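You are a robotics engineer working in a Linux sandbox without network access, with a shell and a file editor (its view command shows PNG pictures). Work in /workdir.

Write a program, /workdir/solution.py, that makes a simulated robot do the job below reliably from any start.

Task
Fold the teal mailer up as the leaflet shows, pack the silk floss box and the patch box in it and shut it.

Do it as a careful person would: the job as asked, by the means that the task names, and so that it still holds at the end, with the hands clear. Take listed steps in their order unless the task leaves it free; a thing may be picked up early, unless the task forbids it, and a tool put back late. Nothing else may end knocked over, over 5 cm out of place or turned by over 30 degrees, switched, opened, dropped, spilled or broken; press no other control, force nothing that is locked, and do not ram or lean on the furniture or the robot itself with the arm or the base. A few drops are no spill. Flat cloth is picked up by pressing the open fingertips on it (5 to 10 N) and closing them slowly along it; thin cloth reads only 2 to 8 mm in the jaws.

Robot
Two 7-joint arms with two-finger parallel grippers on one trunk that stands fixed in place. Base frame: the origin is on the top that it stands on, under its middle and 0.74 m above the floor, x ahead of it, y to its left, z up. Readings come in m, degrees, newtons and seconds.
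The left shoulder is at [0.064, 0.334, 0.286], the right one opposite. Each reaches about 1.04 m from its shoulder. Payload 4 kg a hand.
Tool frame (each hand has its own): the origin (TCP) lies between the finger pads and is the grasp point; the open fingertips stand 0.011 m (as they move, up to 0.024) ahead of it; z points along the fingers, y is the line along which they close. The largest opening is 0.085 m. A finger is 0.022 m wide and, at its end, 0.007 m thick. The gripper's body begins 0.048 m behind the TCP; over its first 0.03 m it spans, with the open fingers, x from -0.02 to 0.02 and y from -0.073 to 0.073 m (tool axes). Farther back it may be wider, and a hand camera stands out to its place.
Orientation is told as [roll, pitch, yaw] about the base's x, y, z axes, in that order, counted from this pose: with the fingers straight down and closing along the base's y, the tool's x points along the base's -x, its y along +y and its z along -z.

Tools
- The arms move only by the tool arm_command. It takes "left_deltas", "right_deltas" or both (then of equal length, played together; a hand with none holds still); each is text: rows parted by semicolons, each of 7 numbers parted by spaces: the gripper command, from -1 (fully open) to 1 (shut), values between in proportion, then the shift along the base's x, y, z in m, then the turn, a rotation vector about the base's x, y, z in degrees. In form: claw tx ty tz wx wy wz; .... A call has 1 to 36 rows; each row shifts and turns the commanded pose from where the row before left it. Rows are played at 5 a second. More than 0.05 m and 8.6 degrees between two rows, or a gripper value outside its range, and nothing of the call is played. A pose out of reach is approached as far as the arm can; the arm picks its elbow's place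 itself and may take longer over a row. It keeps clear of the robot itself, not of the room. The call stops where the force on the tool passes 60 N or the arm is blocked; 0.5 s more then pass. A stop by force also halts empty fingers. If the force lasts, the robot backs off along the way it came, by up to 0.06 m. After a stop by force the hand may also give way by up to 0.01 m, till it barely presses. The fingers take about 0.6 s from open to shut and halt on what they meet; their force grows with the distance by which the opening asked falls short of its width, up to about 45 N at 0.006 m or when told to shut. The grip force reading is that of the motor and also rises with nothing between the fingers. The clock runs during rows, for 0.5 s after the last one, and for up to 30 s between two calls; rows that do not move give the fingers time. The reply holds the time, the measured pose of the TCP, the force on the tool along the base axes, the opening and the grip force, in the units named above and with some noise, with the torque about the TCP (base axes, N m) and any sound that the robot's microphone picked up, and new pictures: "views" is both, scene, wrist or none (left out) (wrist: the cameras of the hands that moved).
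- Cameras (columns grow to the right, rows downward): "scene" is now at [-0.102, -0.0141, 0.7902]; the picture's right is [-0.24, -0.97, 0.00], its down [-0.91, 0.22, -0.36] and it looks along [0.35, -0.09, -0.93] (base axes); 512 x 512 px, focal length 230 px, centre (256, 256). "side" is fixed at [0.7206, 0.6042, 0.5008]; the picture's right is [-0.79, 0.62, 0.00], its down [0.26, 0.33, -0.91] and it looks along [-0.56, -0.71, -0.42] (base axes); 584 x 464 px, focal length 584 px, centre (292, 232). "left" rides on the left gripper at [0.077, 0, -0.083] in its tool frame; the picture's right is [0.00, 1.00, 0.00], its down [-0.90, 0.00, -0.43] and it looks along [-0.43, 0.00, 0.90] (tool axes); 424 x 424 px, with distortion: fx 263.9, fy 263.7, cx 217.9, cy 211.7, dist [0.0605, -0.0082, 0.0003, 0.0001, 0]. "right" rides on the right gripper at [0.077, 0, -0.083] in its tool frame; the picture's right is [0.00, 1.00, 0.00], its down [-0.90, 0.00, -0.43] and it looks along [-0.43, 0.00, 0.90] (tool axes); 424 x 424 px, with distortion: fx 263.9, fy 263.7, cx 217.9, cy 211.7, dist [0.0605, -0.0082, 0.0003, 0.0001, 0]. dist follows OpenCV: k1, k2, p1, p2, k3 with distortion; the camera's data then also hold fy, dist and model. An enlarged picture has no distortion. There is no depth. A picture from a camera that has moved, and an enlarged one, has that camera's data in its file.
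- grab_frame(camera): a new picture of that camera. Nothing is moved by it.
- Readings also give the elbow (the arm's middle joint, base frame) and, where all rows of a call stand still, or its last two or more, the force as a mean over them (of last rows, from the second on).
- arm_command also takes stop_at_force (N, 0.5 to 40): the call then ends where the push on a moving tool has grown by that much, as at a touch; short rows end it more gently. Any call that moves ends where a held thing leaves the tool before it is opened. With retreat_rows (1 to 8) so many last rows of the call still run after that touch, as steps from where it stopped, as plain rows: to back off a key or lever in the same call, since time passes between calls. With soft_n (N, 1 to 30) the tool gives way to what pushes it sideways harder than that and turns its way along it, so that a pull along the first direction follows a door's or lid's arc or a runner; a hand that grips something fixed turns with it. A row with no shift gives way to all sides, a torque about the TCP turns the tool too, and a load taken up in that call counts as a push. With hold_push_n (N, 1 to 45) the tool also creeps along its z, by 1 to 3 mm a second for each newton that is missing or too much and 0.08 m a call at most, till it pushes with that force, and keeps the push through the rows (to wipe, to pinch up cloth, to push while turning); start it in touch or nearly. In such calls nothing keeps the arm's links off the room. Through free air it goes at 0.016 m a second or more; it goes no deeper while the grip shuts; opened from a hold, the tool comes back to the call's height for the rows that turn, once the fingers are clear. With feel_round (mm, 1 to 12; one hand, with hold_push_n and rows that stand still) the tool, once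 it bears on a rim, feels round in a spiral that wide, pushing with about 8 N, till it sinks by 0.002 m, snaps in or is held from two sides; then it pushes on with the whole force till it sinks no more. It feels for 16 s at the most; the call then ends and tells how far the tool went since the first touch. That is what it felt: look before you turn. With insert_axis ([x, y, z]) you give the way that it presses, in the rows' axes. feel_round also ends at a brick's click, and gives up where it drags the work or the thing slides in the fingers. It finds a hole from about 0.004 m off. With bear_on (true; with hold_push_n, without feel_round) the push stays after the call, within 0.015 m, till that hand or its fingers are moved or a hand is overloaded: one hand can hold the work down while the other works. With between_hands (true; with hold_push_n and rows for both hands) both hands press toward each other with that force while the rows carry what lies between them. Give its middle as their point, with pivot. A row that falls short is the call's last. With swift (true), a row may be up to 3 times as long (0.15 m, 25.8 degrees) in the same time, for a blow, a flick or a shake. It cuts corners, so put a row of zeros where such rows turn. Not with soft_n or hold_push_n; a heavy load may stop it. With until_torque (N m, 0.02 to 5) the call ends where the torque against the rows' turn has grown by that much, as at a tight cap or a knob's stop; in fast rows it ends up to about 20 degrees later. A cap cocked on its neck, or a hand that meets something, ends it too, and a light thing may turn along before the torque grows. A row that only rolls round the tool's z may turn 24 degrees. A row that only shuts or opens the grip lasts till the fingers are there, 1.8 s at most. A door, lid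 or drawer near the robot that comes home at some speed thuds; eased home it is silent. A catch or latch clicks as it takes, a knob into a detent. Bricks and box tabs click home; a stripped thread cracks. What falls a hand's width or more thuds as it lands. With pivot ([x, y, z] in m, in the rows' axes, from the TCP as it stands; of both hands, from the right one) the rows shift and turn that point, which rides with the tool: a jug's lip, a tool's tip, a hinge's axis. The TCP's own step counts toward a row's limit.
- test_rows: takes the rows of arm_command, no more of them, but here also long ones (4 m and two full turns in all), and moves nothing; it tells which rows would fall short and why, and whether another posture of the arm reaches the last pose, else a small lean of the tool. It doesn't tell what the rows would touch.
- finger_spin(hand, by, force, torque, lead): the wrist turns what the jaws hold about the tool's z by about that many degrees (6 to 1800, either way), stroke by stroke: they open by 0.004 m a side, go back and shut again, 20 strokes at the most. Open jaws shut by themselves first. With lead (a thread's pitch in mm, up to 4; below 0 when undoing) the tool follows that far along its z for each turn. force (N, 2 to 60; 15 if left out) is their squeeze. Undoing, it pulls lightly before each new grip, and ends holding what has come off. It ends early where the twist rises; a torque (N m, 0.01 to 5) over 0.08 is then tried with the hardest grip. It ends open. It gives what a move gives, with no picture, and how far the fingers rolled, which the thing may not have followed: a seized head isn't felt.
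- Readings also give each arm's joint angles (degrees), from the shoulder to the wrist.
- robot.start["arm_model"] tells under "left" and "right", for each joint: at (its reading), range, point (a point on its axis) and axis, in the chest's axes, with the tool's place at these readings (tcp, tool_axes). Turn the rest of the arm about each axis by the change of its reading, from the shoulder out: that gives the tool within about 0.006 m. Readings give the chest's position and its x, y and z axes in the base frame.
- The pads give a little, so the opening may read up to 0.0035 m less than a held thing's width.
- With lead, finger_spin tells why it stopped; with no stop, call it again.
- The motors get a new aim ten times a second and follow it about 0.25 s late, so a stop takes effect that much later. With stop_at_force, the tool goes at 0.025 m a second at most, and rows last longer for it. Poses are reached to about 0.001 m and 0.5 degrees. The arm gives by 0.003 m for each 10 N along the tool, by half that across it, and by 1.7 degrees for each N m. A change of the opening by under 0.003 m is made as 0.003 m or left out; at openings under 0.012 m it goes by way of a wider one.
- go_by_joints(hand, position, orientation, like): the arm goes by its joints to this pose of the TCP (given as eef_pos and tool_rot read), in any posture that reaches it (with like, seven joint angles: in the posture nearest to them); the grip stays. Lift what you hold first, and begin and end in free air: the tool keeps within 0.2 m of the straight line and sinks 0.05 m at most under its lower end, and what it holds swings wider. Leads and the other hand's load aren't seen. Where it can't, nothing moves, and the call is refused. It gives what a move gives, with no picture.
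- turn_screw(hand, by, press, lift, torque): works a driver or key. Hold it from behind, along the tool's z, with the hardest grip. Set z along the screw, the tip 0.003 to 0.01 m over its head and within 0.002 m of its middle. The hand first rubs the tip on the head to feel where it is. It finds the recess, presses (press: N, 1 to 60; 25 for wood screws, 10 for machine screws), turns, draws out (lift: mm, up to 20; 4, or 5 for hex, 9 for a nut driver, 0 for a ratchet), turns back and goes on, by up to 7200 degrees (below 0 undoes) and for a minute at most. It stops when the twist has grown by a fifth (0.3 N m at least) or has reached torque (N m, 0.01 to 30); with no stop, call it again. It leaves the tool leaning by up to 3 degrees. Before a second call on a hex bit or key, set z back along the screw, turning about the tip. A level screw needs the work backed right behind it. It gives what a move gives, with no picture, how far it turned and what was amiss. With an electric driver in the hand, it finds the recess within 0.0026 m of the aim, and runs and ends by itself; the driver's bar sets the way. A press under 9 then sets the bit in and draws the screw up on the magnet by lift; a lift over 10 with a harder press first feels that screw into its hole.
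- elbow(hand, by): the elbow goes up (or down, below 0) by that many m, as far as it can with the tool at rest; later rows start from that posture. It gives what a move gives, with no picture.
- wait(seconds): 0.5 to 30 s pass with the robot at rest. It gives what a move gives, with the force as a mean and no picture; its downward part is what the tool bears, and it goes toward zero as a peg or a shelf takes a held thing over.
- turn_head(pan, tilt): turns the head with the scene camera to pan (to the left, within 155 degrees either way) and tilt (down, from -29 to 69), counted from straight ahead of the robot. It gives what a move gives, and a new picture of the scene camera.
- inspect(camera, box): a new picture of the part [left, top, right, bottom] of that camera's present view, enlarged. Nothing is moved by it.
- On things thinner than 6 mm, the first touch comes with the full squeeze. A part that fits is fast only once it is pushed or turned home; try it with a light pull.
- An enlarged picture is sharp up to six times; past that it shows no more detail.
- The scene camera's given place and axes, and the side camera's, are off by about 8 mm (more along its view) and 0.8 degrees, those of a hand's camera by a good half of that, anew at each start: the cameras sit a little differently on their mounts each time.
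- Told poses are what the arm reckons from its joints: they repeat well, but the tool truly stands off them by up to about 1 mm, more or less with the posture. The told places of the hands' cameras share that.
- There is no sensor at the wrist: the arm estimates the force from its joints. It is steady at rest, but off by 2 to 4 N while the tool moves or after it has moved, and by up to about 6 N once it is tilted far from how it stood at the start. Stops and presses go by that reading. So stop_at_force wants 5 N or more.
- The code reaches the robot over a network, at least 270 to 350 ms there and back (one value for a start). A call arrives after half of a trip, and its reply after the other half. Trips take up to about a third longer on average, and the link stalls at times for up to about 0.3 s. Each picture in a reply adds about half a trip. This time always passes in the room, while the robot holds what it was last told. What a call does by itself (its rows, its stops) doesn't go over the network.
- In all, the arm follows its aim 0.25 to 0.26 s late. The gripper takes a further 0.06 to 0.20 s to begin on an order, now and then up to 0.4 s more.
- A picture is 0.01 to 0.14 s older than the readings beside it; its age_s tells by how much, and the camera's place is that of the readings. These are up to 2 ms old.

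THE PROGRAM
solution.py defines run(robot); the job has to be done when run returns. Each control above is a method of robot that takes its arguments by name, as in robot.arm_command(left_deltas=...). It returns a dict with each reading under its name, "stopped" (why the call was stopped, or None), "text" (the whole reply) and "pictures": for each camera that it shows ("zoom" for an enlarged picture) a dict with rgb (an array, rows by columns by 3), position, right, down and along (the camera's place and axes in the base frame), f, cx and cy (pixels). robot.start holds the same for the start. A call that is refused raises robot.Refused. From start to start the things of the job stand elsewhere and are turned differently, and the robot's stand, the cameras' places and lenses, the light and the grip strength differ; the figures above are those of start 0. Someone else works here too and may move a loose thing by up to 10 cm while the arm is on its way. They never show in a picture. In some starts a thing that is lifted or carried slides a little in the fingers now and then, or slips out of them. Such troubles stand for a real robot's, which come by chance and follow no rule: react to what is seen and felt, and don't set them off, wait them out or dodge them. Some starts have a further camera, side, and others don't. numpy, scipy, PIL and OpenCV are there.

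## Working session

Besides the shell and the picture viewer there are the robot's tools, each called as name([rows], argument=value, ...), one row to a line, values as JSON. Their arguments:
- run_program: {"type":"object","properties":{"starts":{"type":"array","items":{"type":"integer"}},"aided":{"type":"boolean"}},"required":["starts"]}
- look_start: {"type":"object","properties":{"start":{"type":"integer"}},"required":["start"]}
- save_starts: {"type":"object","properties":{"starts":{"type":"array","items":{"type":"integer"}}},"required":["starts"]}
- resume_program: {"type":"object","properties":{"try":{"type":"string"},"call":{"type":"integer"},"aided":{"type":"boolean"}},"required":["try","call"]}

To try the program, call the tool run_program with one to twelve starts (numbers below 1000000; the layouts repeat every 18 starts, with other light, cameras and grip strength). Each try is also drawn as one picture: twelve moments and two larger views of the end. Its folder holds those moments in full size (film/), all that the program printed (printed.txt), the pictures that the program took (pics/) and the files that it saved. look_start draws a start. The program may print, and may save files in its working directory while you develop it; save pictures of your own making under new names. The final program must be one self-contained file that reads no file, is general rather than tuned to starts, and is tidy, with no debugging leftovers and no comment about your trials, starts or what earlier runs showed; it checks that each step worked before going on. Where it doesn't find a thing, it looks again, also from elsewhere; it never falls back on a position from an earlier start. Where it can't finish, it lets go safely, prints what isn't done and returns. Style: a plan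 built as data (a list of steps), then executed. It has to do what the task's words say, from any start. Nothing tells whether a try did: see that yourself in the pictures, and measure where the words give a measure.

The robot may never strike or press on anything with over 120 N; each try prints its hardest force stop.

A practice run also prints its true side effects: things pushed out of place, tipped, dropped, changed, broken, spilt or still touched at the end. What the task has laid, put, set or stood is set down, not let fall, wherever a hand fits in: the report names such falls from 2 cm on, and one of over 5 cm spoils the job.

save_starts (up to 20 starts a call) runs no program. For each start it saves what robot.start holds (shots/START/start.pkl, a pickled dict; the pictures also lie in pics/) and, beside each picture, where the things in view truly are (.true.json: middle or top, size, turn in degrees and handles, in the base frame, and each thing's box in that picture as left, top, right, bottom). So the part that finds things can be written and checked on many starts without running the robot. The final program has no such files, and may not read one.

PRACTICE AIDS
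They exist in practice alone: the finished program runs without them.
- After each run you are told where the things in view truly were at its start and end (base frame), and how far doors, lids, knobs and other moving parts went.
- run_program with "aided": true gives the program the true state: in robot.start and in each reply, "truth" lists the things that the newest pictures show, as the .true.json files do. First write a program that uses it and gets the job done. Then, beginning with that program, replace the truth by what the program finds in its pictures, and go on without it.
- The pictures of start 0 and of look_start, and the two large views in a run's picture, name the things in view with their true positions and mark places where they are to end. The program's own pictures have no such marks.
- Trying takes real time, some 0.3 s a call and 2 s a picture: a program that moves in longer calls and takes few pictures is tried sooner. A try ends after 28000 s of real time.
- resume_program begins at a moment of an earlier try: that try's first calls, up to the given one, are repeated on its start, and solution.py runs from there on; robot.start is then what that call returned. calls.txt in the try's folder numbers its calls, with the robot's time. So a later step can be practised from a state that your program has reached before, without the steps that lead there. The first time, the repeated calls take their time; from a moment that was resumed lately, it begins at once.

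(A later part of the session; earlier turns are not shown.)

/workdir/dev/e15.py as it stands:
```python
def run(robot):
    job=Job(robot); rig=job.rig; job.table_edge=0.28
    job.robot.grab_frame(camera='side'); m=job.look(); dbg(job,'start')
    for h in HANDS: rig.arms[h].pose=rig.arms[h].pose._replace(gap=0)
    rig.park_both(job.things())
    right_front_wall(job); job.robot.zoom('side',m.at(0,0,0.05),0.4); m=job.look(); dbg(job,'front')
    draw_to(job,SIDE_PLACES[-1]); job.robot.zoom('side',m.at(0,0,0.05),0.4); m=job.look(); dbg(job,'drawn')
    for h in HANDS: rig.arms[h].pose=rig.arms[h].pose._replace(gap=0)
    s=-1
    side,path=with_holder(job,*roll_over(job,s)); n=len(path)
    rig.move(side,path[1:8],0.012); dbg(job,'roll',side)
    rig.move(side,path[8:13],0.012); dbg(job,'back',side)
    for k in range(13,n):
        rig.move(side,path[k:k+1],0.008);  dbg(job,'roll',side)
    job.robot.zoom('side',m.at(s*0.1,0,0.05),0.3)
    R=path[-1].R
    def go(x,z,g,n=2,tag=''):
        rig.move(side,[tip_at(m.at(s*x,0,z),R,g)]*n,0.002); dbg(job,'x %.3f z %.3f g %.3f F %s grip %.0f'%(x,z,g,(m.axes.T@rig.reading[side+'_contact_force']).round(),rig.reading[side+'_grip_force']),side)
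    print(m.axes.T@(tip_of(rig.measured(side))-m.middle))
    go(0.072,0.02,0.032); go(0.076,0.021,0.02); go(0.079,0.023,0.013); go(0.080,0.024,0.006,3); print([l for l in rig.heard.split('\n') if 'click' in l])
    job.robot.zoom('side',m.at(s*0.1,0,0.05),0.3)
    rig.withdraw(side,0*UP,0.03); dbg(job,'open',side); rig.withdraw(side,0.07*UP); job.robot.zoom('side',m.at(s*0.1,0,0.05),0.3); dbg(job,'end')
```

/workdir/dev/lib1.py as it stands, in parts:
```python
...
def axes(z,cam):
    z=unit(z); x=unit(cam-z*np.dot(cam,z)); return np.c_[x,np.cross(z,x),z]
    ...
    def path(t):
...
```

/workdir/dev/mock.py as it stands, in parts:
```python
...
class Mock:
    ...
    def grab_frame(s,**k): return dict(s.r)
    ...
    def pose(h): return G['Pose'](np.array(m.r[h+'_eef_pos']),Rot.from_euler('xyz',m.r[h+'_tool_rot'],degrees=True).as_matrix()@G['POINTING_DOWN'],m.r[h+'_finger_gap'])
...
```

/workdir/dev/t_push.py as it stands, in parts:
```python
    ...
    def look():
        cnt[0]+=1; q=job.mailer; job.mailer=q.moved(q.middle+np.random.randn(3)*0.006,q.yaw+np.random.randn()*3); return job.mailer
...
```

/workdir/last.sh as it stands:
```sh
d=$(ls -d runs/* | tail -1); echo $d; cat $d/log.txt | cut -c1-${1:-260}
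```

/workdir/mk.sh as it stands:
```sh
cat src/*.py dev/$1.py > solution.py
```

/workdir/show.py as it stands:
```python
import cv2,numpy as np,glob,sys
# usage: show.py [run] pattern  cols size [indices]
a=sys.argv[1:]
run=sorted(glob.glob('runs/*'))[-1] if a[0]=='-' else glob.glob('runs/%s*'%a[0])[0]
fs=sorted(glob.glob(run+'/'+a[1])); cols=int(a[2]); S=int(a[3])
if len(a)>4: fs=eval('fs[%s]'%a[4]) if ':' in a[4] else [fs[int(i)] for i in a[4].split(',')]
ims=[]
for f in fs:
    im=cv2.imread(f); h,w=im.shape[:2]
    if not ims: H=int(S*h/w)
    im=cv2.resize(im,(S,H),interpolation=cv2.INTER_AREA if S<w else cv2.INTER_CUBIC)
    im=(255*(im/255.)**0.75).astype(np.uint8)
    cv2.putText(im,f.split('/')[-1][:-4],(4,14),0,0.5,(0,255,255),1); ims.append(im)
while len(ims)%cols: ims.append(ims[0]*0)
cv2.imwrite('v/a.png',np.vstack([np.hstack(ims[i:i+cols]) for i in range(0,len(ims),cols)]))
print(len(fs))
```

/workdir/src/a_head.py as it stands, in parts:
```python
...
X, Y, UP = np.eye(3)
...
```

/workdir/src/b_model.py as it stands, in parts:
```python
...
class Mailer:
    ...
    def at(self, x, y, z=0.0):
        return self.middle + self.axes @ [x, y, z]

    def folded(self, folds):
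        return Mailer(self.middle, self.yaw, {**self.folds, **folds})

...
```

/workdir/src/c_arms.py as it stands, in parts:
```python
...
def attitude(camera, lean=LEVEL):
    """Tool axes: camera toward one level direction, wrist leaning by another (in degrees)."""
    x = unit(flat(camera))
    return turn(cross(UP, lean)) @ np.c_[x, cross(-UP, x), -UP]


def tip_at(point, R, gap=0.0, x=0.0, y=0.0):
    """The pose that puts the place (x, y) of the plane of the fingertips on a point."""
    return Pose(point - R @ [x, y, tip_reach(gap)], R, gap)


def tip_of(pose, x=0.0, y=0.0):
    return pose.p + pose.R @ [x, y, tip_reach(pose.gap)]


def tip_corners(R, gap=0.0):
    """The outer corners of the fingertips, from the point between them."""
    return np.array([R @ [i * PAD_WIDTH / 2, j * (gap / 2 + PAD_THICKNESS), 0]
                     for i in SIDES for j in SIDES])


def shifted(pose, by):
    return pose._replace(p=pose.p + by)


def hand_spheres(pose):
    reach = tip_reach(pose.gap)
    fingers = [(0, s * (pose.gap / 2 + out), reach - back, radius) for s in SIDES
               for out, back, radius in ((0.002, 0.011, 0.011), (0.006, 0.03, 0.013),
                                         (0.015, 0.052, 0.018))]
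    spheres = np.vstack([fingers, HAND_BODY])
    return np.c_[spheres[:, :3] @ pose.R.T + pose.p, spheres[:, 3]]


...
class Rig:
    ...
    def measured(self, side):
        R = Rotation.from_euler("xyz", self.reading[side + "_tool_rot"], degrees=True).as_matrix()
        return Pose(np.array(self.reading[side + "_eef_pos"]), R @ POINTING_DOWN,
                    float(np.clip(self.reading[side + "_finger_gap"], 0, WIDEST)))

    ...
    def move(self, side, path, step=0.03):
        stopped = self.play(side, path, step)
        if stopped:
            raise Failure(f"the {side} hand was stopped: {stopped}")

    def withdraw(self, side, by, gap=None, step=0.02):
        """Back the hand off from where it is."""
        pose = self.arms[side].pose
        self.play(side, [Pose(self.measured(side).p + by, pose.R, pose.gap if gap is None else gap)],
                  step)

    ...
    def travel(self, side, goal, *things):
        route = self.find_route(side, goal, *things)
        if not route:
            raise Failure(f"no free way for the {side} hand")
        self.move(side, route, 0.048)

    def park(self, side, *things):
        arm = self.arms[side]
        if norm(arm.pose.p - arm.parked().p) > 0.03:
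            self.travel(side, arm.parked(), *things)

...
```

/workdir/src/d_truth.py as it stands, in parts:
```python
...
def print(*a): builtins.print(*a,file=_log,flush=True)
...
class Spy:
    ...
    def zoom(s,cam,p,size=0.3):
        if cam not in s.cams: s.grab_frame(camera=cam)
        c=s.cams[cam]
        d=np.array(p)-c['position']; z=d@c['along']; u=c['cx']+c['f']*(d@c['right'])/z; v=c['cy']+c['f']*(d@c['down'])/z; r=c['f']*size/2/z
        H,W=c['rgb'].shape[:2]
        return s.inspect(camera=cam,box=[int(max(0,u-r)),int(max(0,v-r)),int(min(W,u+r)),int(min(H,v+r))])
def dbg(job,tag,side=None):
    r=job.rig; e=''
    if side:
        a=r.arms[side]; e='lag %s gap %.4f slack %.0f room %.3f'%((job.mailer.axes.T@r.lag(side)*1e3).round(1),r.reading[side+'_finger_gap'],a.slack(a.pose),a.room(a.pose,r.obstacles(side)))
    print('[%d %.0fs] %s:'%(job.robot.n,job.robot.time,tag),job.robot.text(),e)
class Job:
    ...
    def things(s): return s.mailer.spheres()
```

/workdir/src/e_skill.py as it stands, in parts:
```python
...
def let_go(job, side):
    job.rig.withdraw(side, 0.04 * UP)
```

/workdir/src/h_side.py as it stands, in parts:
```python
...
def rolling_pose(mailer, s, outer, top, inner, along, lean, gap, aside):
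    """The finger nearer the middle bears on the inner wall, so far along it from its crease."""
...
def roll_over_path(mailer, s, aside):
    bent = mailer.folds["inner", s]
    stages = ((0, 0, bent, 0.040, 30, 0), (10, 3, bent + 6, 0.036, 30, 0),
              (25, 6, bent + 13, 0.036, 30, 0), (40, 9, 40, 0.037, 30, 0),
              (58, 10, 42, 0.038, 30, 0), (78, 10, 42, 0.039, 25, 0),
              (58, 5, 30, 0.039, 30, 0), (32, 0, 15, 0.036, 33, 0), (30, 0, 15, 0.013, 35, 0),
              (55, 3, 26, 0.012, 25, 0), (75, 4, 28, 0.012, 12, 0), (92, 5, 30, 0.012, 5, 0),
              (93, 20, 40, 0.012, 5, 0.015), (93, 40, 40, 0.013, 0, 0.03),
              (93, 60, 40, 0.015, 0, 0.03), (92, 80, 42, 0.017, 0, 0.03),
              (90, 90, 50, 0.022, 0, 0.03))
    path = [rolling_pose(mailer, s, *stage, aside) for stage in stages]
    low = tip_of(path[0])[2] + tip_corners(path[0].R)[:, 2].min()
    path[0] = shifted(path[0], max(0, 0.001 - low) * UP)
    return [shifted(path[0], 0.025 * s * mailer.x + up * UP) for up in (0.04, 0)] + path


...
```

resume_program(try="035_start9", call=109, aided=true)

```text
start 9: the program ran to its end; ended at 323 s after 36 calls; force stops 0; side effects: gift mailer is still touched; picture: runs/042_start9/film.png
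truly, at the start (base frame, m): teal mailer middle [0.107, 0.148, 0.002], turned -175.0 degrees; silk floss box middle [0.166, -0.272, 0.008], turned -117.0 degrees; teal mailer inside top [0.107, 0.144, 0.003], turned -175.0 degrees; patch box middle [0.184, 0.39, 0.008], turned -107.0 degrees; teal mailer left inner wall middle [0.281, 0.162, 0.002], turned to -0.0 degrees (shut 90.0, open 0.0); teal mailer left wall top middle [0.25, 0.159, 0.002], turned to -0.0 degrees (shut 90.0, open 0.0); teal mailer left back ear middle [0.213, 0.082, 0.002], turned to 0.0 degrees (shut 90.0, open 0.0); teal mailer left outer wall middle [0.219, 0.157, 0.002], turned to -0.0 degrees (shut 90.0, open 0.0); teal mailer left lid wing middle [0.211, 0.006, 0.002], turned to 0.0 degrees (shut 90.0, open 0.0); teal mailer left front ear middle [0.201, 0.23, 0.002], turned to -0.0 degrees (shut 90.0, open 0.0); teal mailer back wall middle [0.113, 0.072, 0.002], turned to -0.0 degrees (shut 90.0, open 0.0)
truly, at the end (base frame, m): teal mailer middle [0.196, 0.032, 0.002], turned 120.0 degrees; silk floss box middle [0.166, -0.272, 0.008], turned -117.0 degrees; teal mailer inside top [0.192, 0.03, 0.003], turned 120.0 degrees; patch box middle [0.184, 0.39, 0.008], turned -107.0 degrees; teal mailer left inner wall middle [0.243, -0.049, 0.065], turned to 61.2 degrees (shut 90.0, open 0.0); teal mailer right outer wall middle [0.139, 0.129, 0.002], turned to 0.4 degrees (shut 90.0, open 0.0); teal mailer right front ear middle [0.195, 0.147, 0.027], turned to -13.7 degrees (shut 90.0, open 0.0); teal mailer front wall middle [0.241, 0.059, 0.029], turned to 80.8 degrees (shut 90.0, open 0.0); teal mailer left lid wing middle [0.18, -0.084, 0.101], turned to 0.3 degrees (shut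 90.0, open 0.0); teal mailer left wall top middle [0.256, -0.07, 0.05], turned to 40.4 degrees (shut 90.0, open 0.0); teal mailer right back ear middle [0.098, 0.092, 0.028], turned to -0.8 degrees (shut 90.0, open 0.0); teal mailer back wall middle [0.149, 0.005, 0.029], turned to 75.7 degrees (shut 90.0, open 0.0); teal mailer left back ear middle [0.207, -0.056, 0.033], turned to 84.9 degrees (shut 90.0, open 0.0); teal mailer left front ear middle [0.264, -0.022, 0.031], turned to 87.4 degrees (shut 90.0, open 0.0); teal mailer right wall top middle [0.123, 0.157, 0.002], turned to 0.0 degrees (shut 90.0, open 0.0); teal mailer left outer wall middle [0.247, -0.055, 0.024], turned to 51.3 degrees (shut 90.0, open 0.0)
truly, parts that move: teal mailer left inner wall turns from 90 (shut) to 0 (open) degrees: -0 at the start, -0 to 112.4 on the way, 61.2 at the end; teal mailer left wall top turns from 90 (shut) to 0 (open) degrees: -0 at the start, -0 to 75.1 on the way, 40.4 at the end; teal mailer left back ear turns from 90 (shut) to 0 (open) degrees: 0 at the start, 0 to 101.7 on the way, 84.9 at the end; teal mailer left outer wall turns from 90 (shut) to 0 (open) degrees: -0 at the start, -0 to 93.1 on the way, 51.3 at the end; teal mailer left lid wing turns from 90 (shut) to 0 (open) degrees: 0 at the start, 0 to 0.3 on the way, 0.3 at the end; teal mailer left front ear turns from 90 (shut) to 0 (open) degrees: -0 at the start, -0 to 110.9 on the way, 87.4 at the end; teal mailer back wall turns from 90 (shut) to 0 (open) degrees: -0 at the start, -0 to 93 on the way, 75.7 at the end; teal mailer front wall turns from 90 (shut) to 0 (open) degrees: 67.7 at the start, 67.7 to 93.1 on the way, 80.8 at the end
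```

```bash
cd /workdir && sh last.sh 300 | sed 's/fe+=-14//; s/tuck=28//'; python3 show.py - 'pics/*zoom.png' 3 400
```

```text
runs/042_start9
[1 246s] start: front=68 back=64   fe-=87 be-=85 i-=22 | [0.177, 0.03, 0.002] 116  
[6 266s] pinched: front=93 back=64 ?  fe-=87 be-=85 i-=22? | [0.177, 0.031, 0.002] 116  lag [-0.   0.4  0.4] gap 0.0027 slack 8 room 0.087
[9 270s] front: front=82 back=64   fe-=87 be-=85 i-=22? | [0.177, 0.031, 0.002] 116  
draw left 0.007
[15 281s] drawn: front=81 back=76   fe-=87 be-=85 i-=22? | [0.196, 0.033, 0.002] 120  
hold left [0.055  0.     0.0065] [-0.27 -0.14 -0.95] [ 0.8  0.5 -0.3] work [-0.2212 -0.      0.0433] [-0.25  0.43 -0.87]
[20 297s] roll: front=81 back=76 ?  fe-=87 be-=87 o-=81 t-=7 i-=36 | [0.196, 0.033, 0.002] 120  lag [-0.5  0.3  0.3] gap 0.0000 slack 14 room 0.062
[21 302s] back: front=81 back=76 ?  fe-=87 be-=85 o-=77 t-=3 i-=26 | [0.196, 0.033, 0.002] 120  lag [-0.9  0.6  0.5] gap 0.0000 slack 16 room 0.076
[22 304s] roll: front=81 back=76 ?  fe-=90 be-=90 o-=90 t-=7 i-=32 | [0.196, 0.033, 0.002] 120  lag [-0.7  0.2  0.3] gap 0.0000 slack 19 room 0.045
[23 306s] roll: front=81 back=76 ?  fe-=110 be-=101 o-=93 t-=12 i-=42 | [0.196, 0.033, 0.002] 120  lag [-0.8 -0.1  0.7] gap 0.0151 slack 18 room 0.044
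[24 307s] roll: front=81 back=76 ?  fe-=111 be-=102 o-=93 t-=21 i-=47 | [0.196, 0.033, 0.002] 120  lag [-0.2  0.4  1.8] gap 0.0305 slack 20 room 0.034
[25 308s] roll: front=81 back=75 ?  fe-=106 be-=99 o-=93 t-=41 i-=52 | [0.196, 0.033, 0.002] 120  lag [0.2 0.3 1.7] gap 0.0308 slack 18 room 0.030
[26 309s] roll: front=81 back=75 ?  fe-=95 be-=96 o-=91 t-=66 i-=50 | [0.196, 0.033, 0.002] 120  lag [0.7 0.4 2.2] gap 0.0313 slack 17 room 0.028
[27 310s] roll: front=81 back=76 ?  fe-=89 be-=89 o-=88 t-=75 i-=66 | [0.196, 0.032, 0.002] 120  lag [1.6 0.7 2.3] gap 0.0316 slack 15 room 0.024
[-0.0755  0.0007  0.046 ]
[29 314s] x 0.072 z 0.020 g 0.032 F [1. 1. 2.] grip 0: front=81 back=76 ?  fe-=89 be-=89 o-=88 t-=73 i-=80 | [0.196, 0.032, 0.002] 120  lag [-0.7  0.3 -0.4] gap 0.0332 slack 11 room 0.013
[30 316s] x 0.076 z 0.021 g 0.020 F [ 0. -0.  0.] grip 2: front=81 back=76 ?  fe-=89 be-=89 o-=89 t-=70 i-=96 | [0.196, 0.032, 0.002] 120  lag [-0.3  0.5 -0.8] gap 0.0189 slack 11 room 0.016
[31 318s] x 0.079 z 0.023 g 0.013 F [-0.  1. -4.] grip 4: front=81 back=76 ?  fe-=89 be-=89 o-=90 t-=69 i-=106 | [0.196, 0.032, 0.002] 120  lag [-0.   0.4 -1. ] gap 0.0127 slack 11 room 0.019
[32 319s] x 0.080 z 0.024 g 0.006 F [-1.  2. -5.] grip 13: front=81 back=76 ?  fe-=89 be-=90 o-=90 t-=68 i-=112 | [0.196, 0.032, 0.002] 120  lag [-0.6  0.4 -1.4] gap 0.0092 slack 11 room 0.020
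[]
[34 321s] open: front=81 back=76 ?  fe-=89 be-=89 o-=89 t-=60 i-=103 | [0.196, 0.032, 0.002] 120  lag [-0.5  0.3  0.3] gap 0.0308 slack 11 room 0.020
[36 323s] end: front=81 back=76 ?  fe-=87 be-=85 o-=51 t-=40 i-=61 | [0.196, 0.032, 0.002] 120  
6
```

```bash
cd /workdir && cat > dev/e13.py <<'EOF'
def run(robot):
    job=Job(robot); rig=job.rig; job.table_edge=0.28
    job.robot.grab_frame(camera='side'); m=job.look(); dbg(job,'start')
    s=-1; side='right'; R=rig.arms[side].pose.R
    def go(x,z,g,n=2,tag=''):
        rig.move(side,[tip_at(m.at(s*x,0,z),R,g)]*n,0.002); dbg(job,'x %.3f z %.3f g %.3f F %s grip %.0f'%(x,z,g,(m.axes.T@rig.reading[side+'_contact_force']).round(),rig.reading[side+'_grip_force']),side)
    print(m.axes.T@(tip_of(rig.measured(side))-m.middle))
    go(0.080,0.022,0.0,3)
    for z in (0.018,0.014,0.010,0.006,0.002): go(0.080,z,0.0)
    print([l for l in rig.heard.split('\n') if 'click' in l])
    rig.withdraw(side,0*UP,0.03); dbg(job,'open',side); rig.withdraw(side,0.07*UP); job.robot.zoom('side',m.at(s*0.1,0,0.05),0.3); dbg(job,'end')
EOF
sh mk.sh e13
```

```text
(no output)
```

resume_program(try="042_start9", call=141, aided=true)

```text
start 9: the program ran to its end; ended at 332 s after 10 calls; force stops 0; side effects: gift mailer is still touched; picture: runs/043_start9/film.png
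truly, at the start (base frame, m): teal mailer middle [0.107, 0.148, 0.002], turned -175.0 degrees; silk floss box middle [0.166, -0.272, 0.008], turned -117.0 degrees; teal mailer inside top [0.107, 0.144, 0.003], turned -175.0 degrees; patch box middle [0.184, 0.39, 0.008], turned -107.0 degrees; teal mailer left inner wall middle [0.281, 0.162, 0.002], turned to -0.0 degrees (shut 90.0, open 0.0); teal mailer left wall top middle [0.25, 0.159, 0.002], turned to -0.0 degrees (shut 90.0, open 0.0); teal mailer left back ear middle [0.213, 0.082, 0.002], turned to 0.0 degrees (shut 90.0, open 0.0); teal mailer left outer wall middle [0.219, 0.157, 0.002], turned to -0.0 degrees (shut 90.0, open 0.0); teal mailer left lid wing middle [0.211, 0.006, 0.002], turned to 0.0 degrees (shut 90.0, open 0.0); teal mailer left front ear middle [0.201, 0.23, 0.002], turned to -0.0 degrees (shut 90.0, open 0.0); teal mailer back wall middle [0.113, 0.072, 0.002], turned to -0.0 degrees (shut 90.0, open 0.0)
truly, at the end (base frame, m): teal mailer middle [0.196, 0.032, 0.002], turned 120.0 degrees; silk floss box middle [0.166, -0.272, 0.008], turned -117.0 degrees; teal mailer inside top [0.193, 0.03, 0.003], turned 120.0 degrees; patch box middle [0.184, 0.39, 0.008], turned -107.0 degrees; teal mailer left inner wall middle [0.243, -0.047, 0.062], turned to 69.1 degrees (shut 90.0, open 0.0); teal mailer right outer wall middle [0.139, 0.129, 0.002], turned to 0.4 degrees (shut 90.0, open 0.0); teal mailer right front ear middle [0.194, 0.147, 0.027], turned to -13.7 degrees (shut 90.0, open 0.0); teal mailer front wall middle [0.241, 0.059, 0.029], turned to 80.8 degrees (shut 90.0, open 0.0); teal mailer left lid wing middle [0.181, -0.083, 0.102], turned to 0.3 degrees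 (shut 90.0, open 0.0); teal mailer right back ear middle [0.098, 0.092, 0.028], turned to -0.8 degrees (shut 90.0, open 0.0); teal mailer left wall top middle [0.256, -0.07, 0.05], turned to 40.4 degrees (shut 90.0, open 0.0); teal mailer back wall middle [0.149, 0.005, 0.029], turned to 76.1 degrees (shut 90.0, open 0.0); teal mailer left front ear middle [0.264, -0.021, 0.031], turned to 87.4 degrees (shut 90.0, open 0.0); teal mailer left back ear middle [0.208, -0.055, 0.033], turned to 85.3 degrees (shut 90.0, open 0.0); teal mailer right wall top middle [0.123, 0.157, 0.002], turned to 0.0 degrees (shut 90.0, open 0.0); teal mailer left outer wall middle [0.247, -0.055, 0.024], turned to 51.3 degrees (shut 90.0, open 0.0)
truly, parts that move: teal mailer left inner wall turns from 90 (shut) to 0 (open) degrees: -0 at the start, -0 to 116.6 on the way, 69.1 at the end; teal mailer left wall top turns from 90 (shut) to 0 (open) degrees: -0 at the start, -0 to 75.1 on the way, 40.4 at the end; teal mailer left back ear turns from 90 (shut) to 0 (open) degrees: 0 at the start, 0 to 101.7 on the way, 85.3 at the end; teal mailer left outer wall turns from 90 (shut) to 0 (open) degrees: -0 at the start, -0 to 93.1 on the way, 51.3 at the end; teal mailer left lid wing turns from 90 (shut) to 0 (open) degrees: 0 at the start, 0 to 0.3 on the way, 0.3 at the end; teal mailer left front ear turns from 90 (shut) to 0 (open) degrees: -0 at the start, -0 to 110.9 on the way, 87.4 at the end; teal mailer back wall turns from 90 (shut) to 0 (open) degrees: -0 at the start, -0 to 93 on the way, 76.1 at the end; teal mailer front wall turns from 90 (shut) to 0 (open) degrees: 67.7 at the start, 67.7 to 93.1 on the way, 80.8 at the end
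```

```bash
cd /workdir && sh last.sh 300 | sed 's/fe+=-14//; s/tuck=28//'
```

```text
runs/043_start9
[1 319s] start: front=81 back=76  fe-=89 be-=90 o-=90 t-=68 i-=112 | [0.196, 0.032, 0.002] 120  
[-0.0797 -0.      0.0227]
[2 321s] x 0.080 z 0.022 g 0.000 F [-0.  2. -0.] grip 13: front=81 back=76  fe-=90 be-=90 o-=90 t-=64 i-=116 | [0.196, 0.032, 0.002] 120  lag [ 0.2 -0.   0.9] gap 0.0092 slack 11 room 0.019
[3 322s] x 0.080 z 0.018 g 0.000 F [-1.  3. 11.] grip 12: front=81 back=76  fe-=90 be-=90 o-=90 t-=63 i-=116 | [0.196, 0.032, 0.002] 120  lag [ 0.2 -0.   4.9] gap 0.0092 slack 10 room 0.017
[4 324s] x 0.080 z 0.014 g 0.000 F [-1.  3. 15.] grip 40: front=81 back=76  fe-=90 be-=90 o-=90 t-=63 i-=117 | [0.196, 0.032, 0.002] 120  lag [ 0.1 -0.5  6.6] gap 0.0092 slack 9 room 0.016
[5 326s] x 0.080 z 0.010 g 0.000 F [-2.  6. 27.] grip 40: front=81 back=76  fe-=90 be-=90 o-=90 t-=63 i-=117 | [0.196, 0.032, 0.001] 120  lag [ 0.1 -0.6 10.6] gap 0.0092 slack 9 room 0.015
[6 327s] x 0.080 z 0.006 g 0.000 F [-3.  7. 39.] grip 40: front=81 back=76  fe-=90 be-=90 o-=90 t-=63 i-=116 | [0.196, 0.032, 0.001] 120  lag [ 0.2 -0.7 14.5] gap 0.0092 slack 8 room 0.014
[7 329s] x 0.080 z 0.002 g 0.000 F [-4.  5. 44.] grip 40: front=81 back=76  fe-=90 be-=90 o-=90 t-=64 i-=116 | [0.196, 0.032, 0.001] 120  lag [ 0.2 -0.8 17.3] gap 0.0092 slack 7 room 0.014
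[]
[8 330s] open: front=81 back=76  fe-=89 be-=89 o-=89 t-=58 i-=106 | [0.196, 0.032, 0.002] 120  lag [ 0.5 -0.2  1.6] gap 0.0300 slack 11 room 0.017
[10 332s] end: front=81 back=76  fe-=87 be-=85 o-=51 t-=40 i-=69 | [0.196, 0.032, 0.002] 120  
```

```bash
cd /workdir && python3 - <<'EOF'
s=open('src/h_side.py').read()
a=s.index('              (93, 20, 40, 0.012'); b=s.index('    path = [rolling_pose')
s=s[:a]+'''              (93, 20, 40, 0.011, 5, 0.015), (93, 40, 43, 0.010, 0, 0.024),
              (92, 60, 45, 0.009, 0, 0.024), (91, 80, 47, 0.008, 0, 0.024),
              (91, 100, 50, 0.008, 0, 0.024))
'''+s[b:]
open('src/h_side.py','w').write(s)
s=open('dev/e15.py').read()
a=s.index("    rig.park_both"); b=s.index("    s=-1")
s=s[:a]+s[b:]
s=s.replace("go(0.072,0.02,0.032); go(0.076,0.021,0.02); go(0.079,0.023,0.013); go(0.080,0.024,0.006,3);","go(0.072,0.035,0.03); go(0.072,0.02,0.03); go(0.076,0.018,0.022); go(0.079,0.019,0.016); go(0.0815,0.020,0.0125,3);")
open('dev/e16.py','w').write(s)
EOF
sh mk.sh e16
```

```text
(no output)
```

resume_program(try="042_start9", call=124, aided=true)

```text
start 9: the program crashed; ended at 296 s after 6 calls; force stops 1, the hardest at 64 N; side effects: gift mailer is still touched; gift mailer left inner is still touched; picture: runs/044_start9/film.png
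truly, at the start (base frame, m): teal mailer middle [0.107, 0.148, 0.002], turned -175.0 degrees; silk floss box middle [0.166, -0.272, 0.008], turned -117.0 degrees; teal mailer inside top [0.107, 0.144, 0.003], turned -175.0 degrees; patch box middle [0.184, 0.39, 0.008], turned -107.0 degrees; teal mailer left inner wall middle [0.281, 0.162, 0.002], turned to -0.0 degrees (shut 90.0, open 0.0); teal mailer left wall top middle [0.25, 0.159, 0.002], turned to -0.0 degrees (shut 90.0, open 0.0); teal mailer left back ear middle [0.213, 0.082, 0.002], turned to 0.0 degrees (shut 90.0, open 0.0); teal mailer left outer wall middle [0.219, 0.157, 0.002], turned to -0.0 degrees (shut 90.0, open 0.0); teal mailer left lid wing middle [0.211, 0.006, 0.002], turned to 0.0 degrees (shut 90.0, open 0.0); teal mailer left front ear middle [0.201, 0.23, 0.002], turned to -0.0 degrees (shut 90.0, open 0.0); teal mailer back wall middle [0.113, 0.072, 0.002], turned to -0.0 degrees (shut 90.0, open 0.0)
truly, at the end (base frame, m): teal mailer middle [0.196, 0.033, 0.002], turned 120.0 degrees; silk floss box middle [0.166, -0.272, 0.008], turned -117.0 degrees; teal mailer inside top [0.192, 0.031, 0.003], turned 120.0 degrees; patch box middle [0.184, 0.39, 0.008], turned -107.0 degrees; teal mailer left inner wall middle [0.281, -0.114, 0.02], turned to 27.5 degrees (shut 90.0, open 0.0); teal mailer right front ear middle [0.194, 0.148, 0.027], turned to -13.7 degrees (shut 90.0, open 0.0); teal mailer front wall middle [0.24, 0.059, 0.029], turned to 81.3 degrees (shut 90.0, open 0.0); teal mailer left wall top middle [0.268, -0.091, 0.004], turned to 2.8 degrees (shut 90.0, open 0.0); teal mailer right outer wall middle [0.139, 0.13, 0.002], turned to 0.2 degrees (shut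 90.0, open 0.0); teal mailer right back ear middle [0.098, 0.093, 0.028], turned to -0.9 degrees (shut 90.0, open 0.0); teal mailer back wall middle [0.148, 0.006, 0.029], turned to 75.9 degrees (shut 90.0, open 0.0); teal mailer left outer wall middle [0.252, -0.063, 0.003], turned to 2.4 degrees (shut 90.0, open 0.0); teal mailer right wall top middle [0.123, 0.157, 0.002], turned to 0.0 degrees (shut 90.0, open 0.0); teal mailer right lid wing middle [0.087, 0.077, 0.102], turned to 0.3 degrees (shut 90.0, open 0.0); teal mailer right inner wall middle [0.107, 0.184, 0.002], turned to 0.0 degrees (shut 90.0, open 0.0); teal mailer left back ear middle [0.207, -0.054, 0.033], turned to 85.2 degrees (shut 90.0, open 0.0)
truly, parts that move: teal mailer left inner wall turns from 90 (shut) to 0 (open) degrees: -0 at the start, -0 to 27.5 on the way, 27.5 at the end; teal mailer left wall top turns from 90 (shut) to 0 (open) degrees: -0 at the start, -0 to 2.8 on the way, 2.8 at the end; teal mailer left back ear turns from 90 (shut) to 0 (open) degrees: 0 at the start, 0 to 85.3 on the way, 85.2 at the end; teal mailer left outer wall turns from 90 (shut) to 0 (open) degrees: -0 at the start, -0 to 2.4 on the way, 2.4 at the end; teal mailer left lid wing turns from 90 (shut) to 0 (open) degrees: 0 at the start, 0 to 0.3 on the way, 0.3 at the end; teal mailer left front ear turns from 90 (shut) to 0 (open) degrees: -0 at the start, -0 to 87.3 on the way, 87.3 at the end; teal mailer back wall turns from 90 (shut) to 0 (open) degrees: -0 at the start, -0 to 93 on the way, 75.9 at the end; teal mailer front wall turns from 90 (shut) to 0 (open) degrees: 67.7 at the start, 67.7 to 93.1 on the way, 81.3 at the end
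Traceback (most recent call last):
  File "solution.py", line 1060, in run
    rig.move(side,path[1:8],0.012); dbg(job,'roll',side)
    ~~~~~~~~^^^^^^^^^^^^^^^^^^^^^^
  File "solution.py", line 399, in move
    raise Failure(f"the {side} hand was stopped: {stopped}")
<run_path>.Failure: the right hand was stopped: stopped in row 11 (right hand): the force on the tool passed its limit at 64 N (the readings are from after the stop); the commanded pose is now the measured one
```

```bash
cd /workdir && sh last.sh 300 | sed 's/fe+=-14//; s/tuck=28//' | cut -c1-170; python3 show.py - 'pics/*zoom.png' 3 400
```

```text
runs/044_start9
[1 282s] start: front=81 back=76   fe-=87 be-=85 | [0.196, 0.033, 0.002] 120  
hold left [ 0.055  -0.015   0.0051] [-0.17  0.   -0.98] [ 0.9  0.5 -0.2] work [-0.2139 -0.      0.0433] [-0.25  0.43 -0.87]
   ! 6 ['stops so far: 1, the hardest at 64 N', 'stopped in row 11 (right hand): the force on the tool passed its limit at 64 N (the readings are from after the stop); th
1
```

```bash
cd /workdir && python3 - <<'EOF'
s=open('src/h_side.py').read()
a=s.index('    path = [rolling_pose'); b=s.index('    return [shifted(path[0], 0.025')
s=s[:a]+'''    path = [above_table(rolling_pose(mailer, s, *stage, aside)) for stage in stages]
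'''+s[b:]
open('src/h_side.py','w').write(s)
s=open('src/c_arms.py').read()
s=s.replace('''def hand_spheres(pose):''','''def above_table(pose):
    lowest = tip_of(pose)[2] + tip_corners(pose.R, pose.gap)[:, 2].min()
    return shifted(pose, max(0, 0.001 - lowest) * UP)


def hand_spheres(pose):''')
open('src/c_arms.py','w').write(s)
s=open('dev/e16.py').read()
s=s.replace("    s=-1\n","    s=-1; job.mailer=m=m.folded({('inner',s):22})\n")
open('dev/e16.py','w').write(s)
EOF
sh mk.sh e16
```

```text
(no output)
```

resume_program(try="042_start9", call=124, aided=true)

```text
start 9: the program ran to its end; ended at 327 s after 23 calls; force stops 0; side effects: gift mailer is still touched; picture: runs/045_start9/film.png
truly, at the start (base frame, m): teal mailer middle [0.107, 0.148, 0.002], turned -175.0 degrees; silk floss box middle [0.166, -0.272, 0.008], turned -117.0 degrees; teal mailer inside top [0.107, 0.144, 0.003], turned -175.0 degrees; patch box middle [0.184, 0.39, 0.008], turned -107.0 degrees; teal mailer left inner wall middle [0.281, 0.162, 0.002], turned to -0.0 degrees (shut 90.0, open 0.0); teal mailer left wall top middle [0.25, 0.159, 0.002], turned to -0.0 degrees (shut 90.0, open 0.0); teal mailer left back ear middle [0.213, 0.082, 0.002], turned to 0.0 degrees (shut 90.0, open 0.0); teal mailer left outer wall middle [0.219, 0.157, 0.002], turned to -0.0 degrees (shut 90.0, open 0.0); teal mailer left lid wing middle [0.211, 0.006, 0.002], turned to 0.0 degrees (shut 90.0, open 0.0); teal mailer left front ear middle [0.201, 0.23, 0.002], turned to -0.0 degrees (shut 90.0, open 0.0); teal mailer back wall middle [0.113, 0.072, 0.002], turned to -0.0 degrees (shut 90.0, open 0.0)
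truly, at the end (base frame, m): teal mailer middle [0.196, 0.032, 0.002], turned 120.0 degrees; silk floss box middle [0.166, -0.272, 0.008], turned -117.0 degrees; teal mailer inside top [0.193, 0.03, 0.003], turned 120.0 degrees; patch box middle [0.184, 0.39, 0.008], turned -107.0 degrees; teal mailer left inner wall middle [0.244, -0.049, 0.066], turned to 59.1 degrees (shut 90.0, open 0.0); teal mailer right front ear middle [0.195, 0.147, 0.027], turned to -13.7 degrees (shut 90.0, open 0.0); teal mailer front wall middle [0.241, 0.058, 0.029], turned to 80.9 degrees (shut 90.0, open 0.0); teal mailer right outer wall middle [0.14, 0.129, 0.002], turned to 0.1 degrees (shut 90.0, open 0.0); teal mailer left lid wing middle [0.181, -0.084, 0.101], turned to 0.3 degrees (shut 90.0, open 0.0); teal mailer left wall top middle [0.256, -0.071, 0.049], turned to 41.5 degrees (shut 90.0, open 0.0); teal mailer right back ear middle [0.099, 0.092, 0.028], turned to -0.8 degrees (shut 90.0, open 0.0); teal mailer left front ear middle [0.264, -0.022, 0.031], turned to 87.4 degrees (shut 90.0, open 0.0); teal mailer left back ear middle [0.208, -0.056, 0.033], turned to 84.9 degrees (shut 90.0, open 0.0); teal mailer back wall middle [0.149, 0.005, 0.029], turned to 75.7 degrees (shut 90.0, open 0.0); teal mailer left outer wall middle [0.247, -0.055, 0.024], turned to 51.1 degrees (shut 90.0, open 0.0); teal mailer right wall top middle [0.124, 0.156, 0.002], turned to 0.0 degrees (shut 90.0, open 0.0)
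truly, parts that move: teal mailer left inner wall turns from 90 (shut) to 0 (open) degrees: -0 at the start, -0 to 108.5 on the way, 59.1 at the end; teal mailer left wall top turns from 90 (shut) to 0 (open) degrees: -0 at the start, -0 to 75.1 on the way, 41.5 at the end; teal mailer left back ear turns from 90 (shut) to 0 (open) degrees: 0 at the start, 0 to 101.8 on the way, 84.9 at the end; teal mailer left outer wall turns from 90 (shut) to 0 (open) degrees: -0 at the start, -0 to 93.1 on the way, 51.1 at the end; teal mailer left lid wing turns from 90 (shut) to 0 (open) degrees: 0 at the start, 0 to 0.3 on the way, 0.3 at the end; teal mailer left front ear turns from 90 (shut) to 0 (open) degrees: -0 at the start, -0 to 111.1 on the way, 87.4 at the end; teal mailer back wall turns from 90 (shut) to 0 (open) degrees: -0 at the start, -0 to 76.1 on the way, 75.7 at the end; teal mailer tuck flap turns from 90 (shut) to 0 (open) degrees: 28 at the start, 28 to 28 on the way, 28 at the end
```

```bash
cd /workdir && sh last.sh 300 | sed 's/fe+=-14//; s/tuck=28//' | cut -c1-170; python3 show.py - 'pics/*zoom.png' 3 400
```

```text
runs/045_start9
[1 282s] start: front=81 back=76   fe-=87 be-=85 | [0.196, 0.033, 0.002] 120  
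hold left [ 0.055  -0.015   0.0051] [-0.17  0.   -0.98] [ 0.9  0.5 -0.2] work [-0.2212 -0.      0.0433] [-0.25  0.43 -0.87]
[6 298s] roll: front=81 back=76 ?  fe-=87 be-=86 o-=81 t-=8 i-=36 | [0.196, 0.033, 0.002] 120  lag [-0.1 -0.8  0.5] gap 0.0000 slack 14 room 0.053
[7 303s] back: front=81 back=76 ?  fe-=87 be-=85 o-=77 t-=3 i-=26 | [0.196, 0.033, 0.002] 120  lag [-0.4 -0.7  1.2] gap 0.0000 slack 16 room 0.057
[8 305s] roll: front=81 back=76 ?  fe-=90 be-=90 o-=90 t-=7 i-=32 | [0.196, 0.033, 0.002] 120  lag [-0.6  0.2  0.3] gap 0.0000 slack 19 room 0.025
[9 307s] roll: front=81 back=76 ?  fe-=107 be-=100 o-=93 t-=12 i-=40 | [0.196, 0.033, 0.002] 120  lag [-1.2 -0.3  1. ] gap 0.0149 slack 17 room 0.027
[10 308s] roll: front=81 back=76 ?  fe-=111 be-=102 o-=93 t-=21 i-=50 | [0.196, 0.033, 0.002] 120  lag [-0.6 -0.6  2.7] gap 0.0243 slack 20 room 0.017
[11 309s] roll: front=81 back=75 ?  fe-=100 be-=96 o-=92 t-=40 i-=54 | [0.196, 0.032, 0.002] 120  lag [-0.1 -0.6  2.4] gap 0.0240 slack 19 room 0.019
[12 310s] roll: front=81 back=75 ?  fe-=93 be-=94 o-=91 t-=60 i-=51 | [0.196, 0.032, 0.002] 120  lag [ 0.2 -0.7  2.2] gap 0.0240 slack 18 room 0.020
[13 311s] roll: front=81 back=76 ?  fe-=90 be-=92 o-=90 t-=69 i-=60 | [0.196, 0.032, 0.002] 120  lag [ 0.9 -0.9  3.1] gap 0.0243 slack 17 room 0.021
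[-0.082  -0.0009  0.0549]
[15 315s] x 0.072 z 0.035 g 0.030 F [ 2. -1.  3.] grip 1: front=81 back=76 ?  fe-=89 be-=89 o-=88 t-=75 i-=66 | [0.196, 0.032, 0.002] 120  lag [-0.6 -0.6  0.6] gap 0.0305
[16 318s] x 0.072 z 0.020 g 0.030 F [0. 1. 1.] grip 1: front=81 back=76 ?  fe-=89 be-=89 o-=88 t-=73 i-=80 | [0.196, 0.032, 0.002] 120  lag [ 0.2 -0.1  0.6] gap 0.0305 sl
[17 320s] x 0.076 z 0.018 g 0.022 F [ 1. -0.  2.] grip 0: front=81 back=76 ?  fe-=89 be-=89 o-=89 t-=72 i-=94 | [0.196, 0.032, 0.002] 120  lag [ 0.  -0.6  0.7] gap 0.0200
[18 321s] x 0.079 z 0.019 g 0.016 F [ 1.  0. -1.] grip 1: front=81 back=76 ?  fe-=89 be-=89 o-=89 t-=70 i-=102 | [0.196, 0.032, 0.002] 120  lag [0.6 0.4 0.1] gap 0.0165 s
[19 323s] x 0.082 z 0.020 g 0.013 F [ 3.  0. -2.] grip 2: front=81 back=76 ?  fe-=89 be-=89 o-=90 t-=68 i-=108 | [0.196, 0.032, 0.002] 120  lag [ 1.   0.2 -0.3] gap 0.012
[]
[21 325s] open: front=81 back=76 ?  fe-=89 be-=89 o-=89 t-=64 i-=100 | [0.196, 0.032, 0.002] 120  lag [-0.3 -0.7  0.4] gap 0.0300 slack 11 room 0.009
[23 326s] end: front=81 back=76 ?  fe-=87 be-=85 o-=51 t-=42 i-=59 | [0.196, 0.032, 0.002] 120  
4
```

```bash
cd /workdir && cat > dev/e13.py <<'EOF'
def run(robot):
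    job=Job(robot); rig=job.rig; job.table_edge=0.28
    job.robot.grab_frame(camera='side'); m=job.look(); dbg(job,'start')
    s=-1; side='right'; R=rig.arms[side].pose.R
    def go(x,z,g,n=2,tag=''):
        rig.move(side,[tip_at(m.at(s*x,0,z),R,g)]*n,0.002); dbg(job,'x %.3f z %.3f g %.3f F %s grip %.0f'%(x,z,g,(m.axes.T@rig.reading[side+'_contact_force']).round(),rig.reading[side+'_grip_force']),side)
    print(m.axes.T@(tip_of(rig.measured(side))-m.middle))
    go(0.072,0.03,0.03); go(0.072,0.015,0.03); go(0.076,0.016,0.022); go(0.079,0.018,0.016); go(0.0815,0.020,0.0125,3)
    print([l for l in rig.heard.split('\n') if 'click' in l])
    rig.withdraw(side,0*UP,0.03); dbg(job,'open',side); rig.withdraw(side,0.07*UP); job.robot.zoom('side',m.at(s*0.1,0,0.05),0.3); dbg(job,'end')
EOF
sh mk.sh e13
```

```text
(no output)
```

resume_program(try="041_start9", call=129, aided=true)

```text
start 9: the program ran to its end; ended at 314 s after 10 calls; force stops 0; side effects: gift mailer is still touched; picture: runs/046_start9/film.png
truly, at the start (base frame, m): teal mailer middle [0.107, 0.148, 0.002], turned -175.0 degrees; silk floss box middle [0.166, -0.272, 0.008], turned -117.0 degrees; teal mailer inside top [0.107, 0.144, 0.003], turned -175.0 degrees; patch box middle [0.184, 0.39, 0.008], turned -107.0 degrees; teal mailer left inner wall middle [0.281, 0.162, 0.002], turned to -0.0 degrees (shut 90.0, open 0.0); teal mailer left wall top middle [0.25, 0.159, 0.002], turned to -0.0 degrees (shut 90.0, open 0.0); teal mailer left back ear middle [0.213, 0.082, 0.002], turned to 0.0 degrees (shut 90.0, open 0.0); teal mailer left outer wall middle [0.219, 0.157, 0.002], turned to -0.0 degrees (shut 90.0, open 0.0); teal mailer left lid wing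 middle [0.211, 0.006, 0.002], turned to 0.0 degrees (shut 90.0, open 0.0); teal mailer left front ear middle [0.201, 0.23, 0.002], turned to -0.0 degrees (shut 90.0, open 0.0); teal mailer back wall middle [0.113, 0.072, 0.002], turned to -0.0 degrees (shut 90.0, open 0.0)
truly, at the end (base frame, m): teal mailer middle [0.177, 0.03, 0.002], turned 116.0 degrees; silk floss box middle [0.166, -0.272, 0.008], turned -117.0 degrees; teal mailer inside top [0.174, 0.028, 0.003], turned 116.0 degrees; patch box middle [0.184, 0.39, 0.008], turned -107.0 degrees; teal mailer left wall top middle [0.213, -0.043, 0.06], turned to 70.0 degrees (shut 90.0, open 0.0); teal mailer right front ear middle [0.19, 0.147, 0.024], turned to -13.0 degrees (shut 90.0, open 0.0); teal mailer front wall middle [0.231, 0.056, 0.027], turned to 64.4 degrees (shut 90.0, open 0.0); teal mailer right outer wall middle [0.128, 0.13, 0.002], turned to 0.5 degrees (shut 90.0, open 0.0); teal mailer left inner wall middle [0.211, -0.039, 0.033], turned to 108.5 degrees (shut 90.0, open 0.0); teal mailer left outer wall middle [0.214, -0.046, 0.03], turned to 89.5 degrees (shut 90.0, open 0.0); teal mailer left front ear middle [0.249, -0.025, 0.035], turned to 89.1 degrees (shut 90.0, open 0.0); teal mailer left back ear middle [0.176, -0.061, 0.035], turned to 89.1 degrees (shut 90.0, open 0.0); teal mailer right back ear middle [0.08, 0.094, 0.026], turned to -0.8 degrees (shut 90.0, open 0.0); teal mailer back wall middle [0.123, 0.003, 0.027], turned to 63.6 degrees (shut 90.0, open 0.0); teal mailer left lid wing middle [0.135, -0.094, 0.094], turned to 0.3 degrees (shut 90.0, open 0.0); teal mailer right wall top middle [0.114, 0.159, 0.002], turned to -0.0 degrees (shut 90.0, open 0.0)
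truly, parts that move: teal mailer left inner wall turns from 90 (shut) to 0 (open) degrees: -0 at the start, -0 to 108.7 on the way, 108.5 at the end; teal mailer left wall top turns from 90 (shut) to 0 (open) degrees: -0 at the start, -0 to 90.9 on the way, 70 at the end; teal mailer left back ear turns from 90 (shut) to 0 (open) degrees: 0 at the start, 0 to 111 on the way, 89.1 at the end; teal mailer left outer wall turns from 90 (shut) to 0 (open) degrees: -0 at the start, -0 to 99.1 on the way, 89.5 at the end; teal mailer left lid wing turns from 90 (shut) to 0 (open) degrees: 0 at the start, 0 to 0.3 on the way, 0.3 at the end; teal mailer left front ear turns from 90 (shut) to 0 (open) degrees: -0 at the start, -0 to 116.9 on the way, 89.1 at the end; teal mailer back wall turns from 90 (shut) to 0 (open) degrees: -0 at the start, -0 to 64.3 on the way, 63.6 at the end; teal mailer front wall turns from 90 (shut) to 0 (open) degrees: 67.7 at the start, 63.8 to 67.9 on the way, 64.4 at the end
```

```bash
cd /workdir && sh last.sh 300 | sed 's/fe+=-1[34]//; s/tuck=28//' | cut -c1-170
```

```text
runs/046_start9
[1 299s] start: front=64 back=64  fe-=89 be-=89 o-=89 t-=91 i-=67 | [0.177, 0.03, 0.002] 116  
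[-0.0758 -0.0002  0.0306]
[2 301s] x 0.072 z 0.030 g 0.030 F [-1. -1.  1.] grip 0: front=64 back=64  fe-=88 be-=88 o-=88 t-=87 i-=59 | [0.177, 0.03, 0.002] 116  lag [-0.1 -0.2 -0.4] gap 0.0308 sla
[3 304s] x 0.072 z 0.015 g 0.030 F [-0. -1.  2.] grip 1: front=64 back=64  fe-=88 be-=88 o-=88 t-=91 i-=65 | [0.177, 0.03, 0.002] 116  lag [-0.   0.2 -0.9] gap 0.0308 sla
[4 305s] x 0.076 z 0.016 g 0.022 F [ 1. -1. -0.] grip 2: front=64 back=64  fe-=89 be-=89 o-=88 t-=91 i-=73 | [0.178, 0.029, 0.002] 116  lag [ 0.2  0.  -0.7] gap 0.0224 sl
   ! 5 ['stopped in row 3 (right hand): the held thing left the tool; the commanded pose is now the measured one']
[6 309s] x 0.079 z 0.018 g 0.016 F [-0.  0.  0.] grip 0: front=64 back=64  fe-=89 be-=89 o-=90 t-=70 i-=109 | [0.177, 0.03, 0.002] 116  lag [-0.   0.1 -0.3] gap 0.0165 sl
[7 310s] x 0.082 z 0.020 g 0.013 F [0. 1. 1.] grip 0: front=64 back=64  fe-=89 be-=89 o-=90 t-=70 i-=109 | [0.177, 0.03, 0.002] 116  lag [-0.   0.1  0.2] gap 0.0124 slack
[]
[8 312s] open: front=64 back=64  fe-=89 be-=89 o-=90 t-=70 i-=109 | [0.177, 0.03, 0.002] 116  lag [0. 0. 0.] gap 0.0305 slack 9 room 0.009
[10 314s] end: front=64 back=64  fe-=89 be-=89 o-=90 t-=70 i-=108 | [0.177, 0.03, 0.002] 116  
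```

```bash
cd /workdir && cat > dev/e13.py <<'EOF'
def run(robot):
    job=Job(robot); rig=job.rig; job.table_edge=0.28
    job.robot.grab_frame(camera='side'); m=job.look(); dbg(job,'start')
    s=-1; side='right'; R=rig.arms[side].pose.R
    def go(x,z,g,n=2,tag=''):
        rig.move(side,[tip_at(m.at(s*x,0,z),R,g)]*n,0.004); dbg(job,'x %.3f z %.3f g %.3f F %s grip %.0f'%(x,z,g,(m.axes.T@rig.reading[side+'_contact_force']).round(),rig.reading[side+'_grip_force']),side)
    go(0.079,0.075,0.0); go(0.079,0.064,0.0)
    for z in (0.061,0.058,0.055,0.051): go(0.079,z,0.0)
    print(rig.reading['text']); print(list(rig.reading))
    rig.withdraw(side,0.07*UP); dbg(job,'end')
    let_go(job,'left'); rig.park('left',job.things())
    rig.travel(side,tip_at(m.at(-0.0,0,0.1),attitude(-s*m.x,25*(-s*m.x-0.3*m.y)),0),job.things())
    job.robot.grab_frame(camera='right'); job.robot.zoom('right',m.at(s*0.076,0,0.02),0.12)
    job.robot.zoom('side',m.at(s*0.07,0,0.03),0.16); dbg(job,'end')
EOF
sh mk.sh e13
```

```text
(no output)
```

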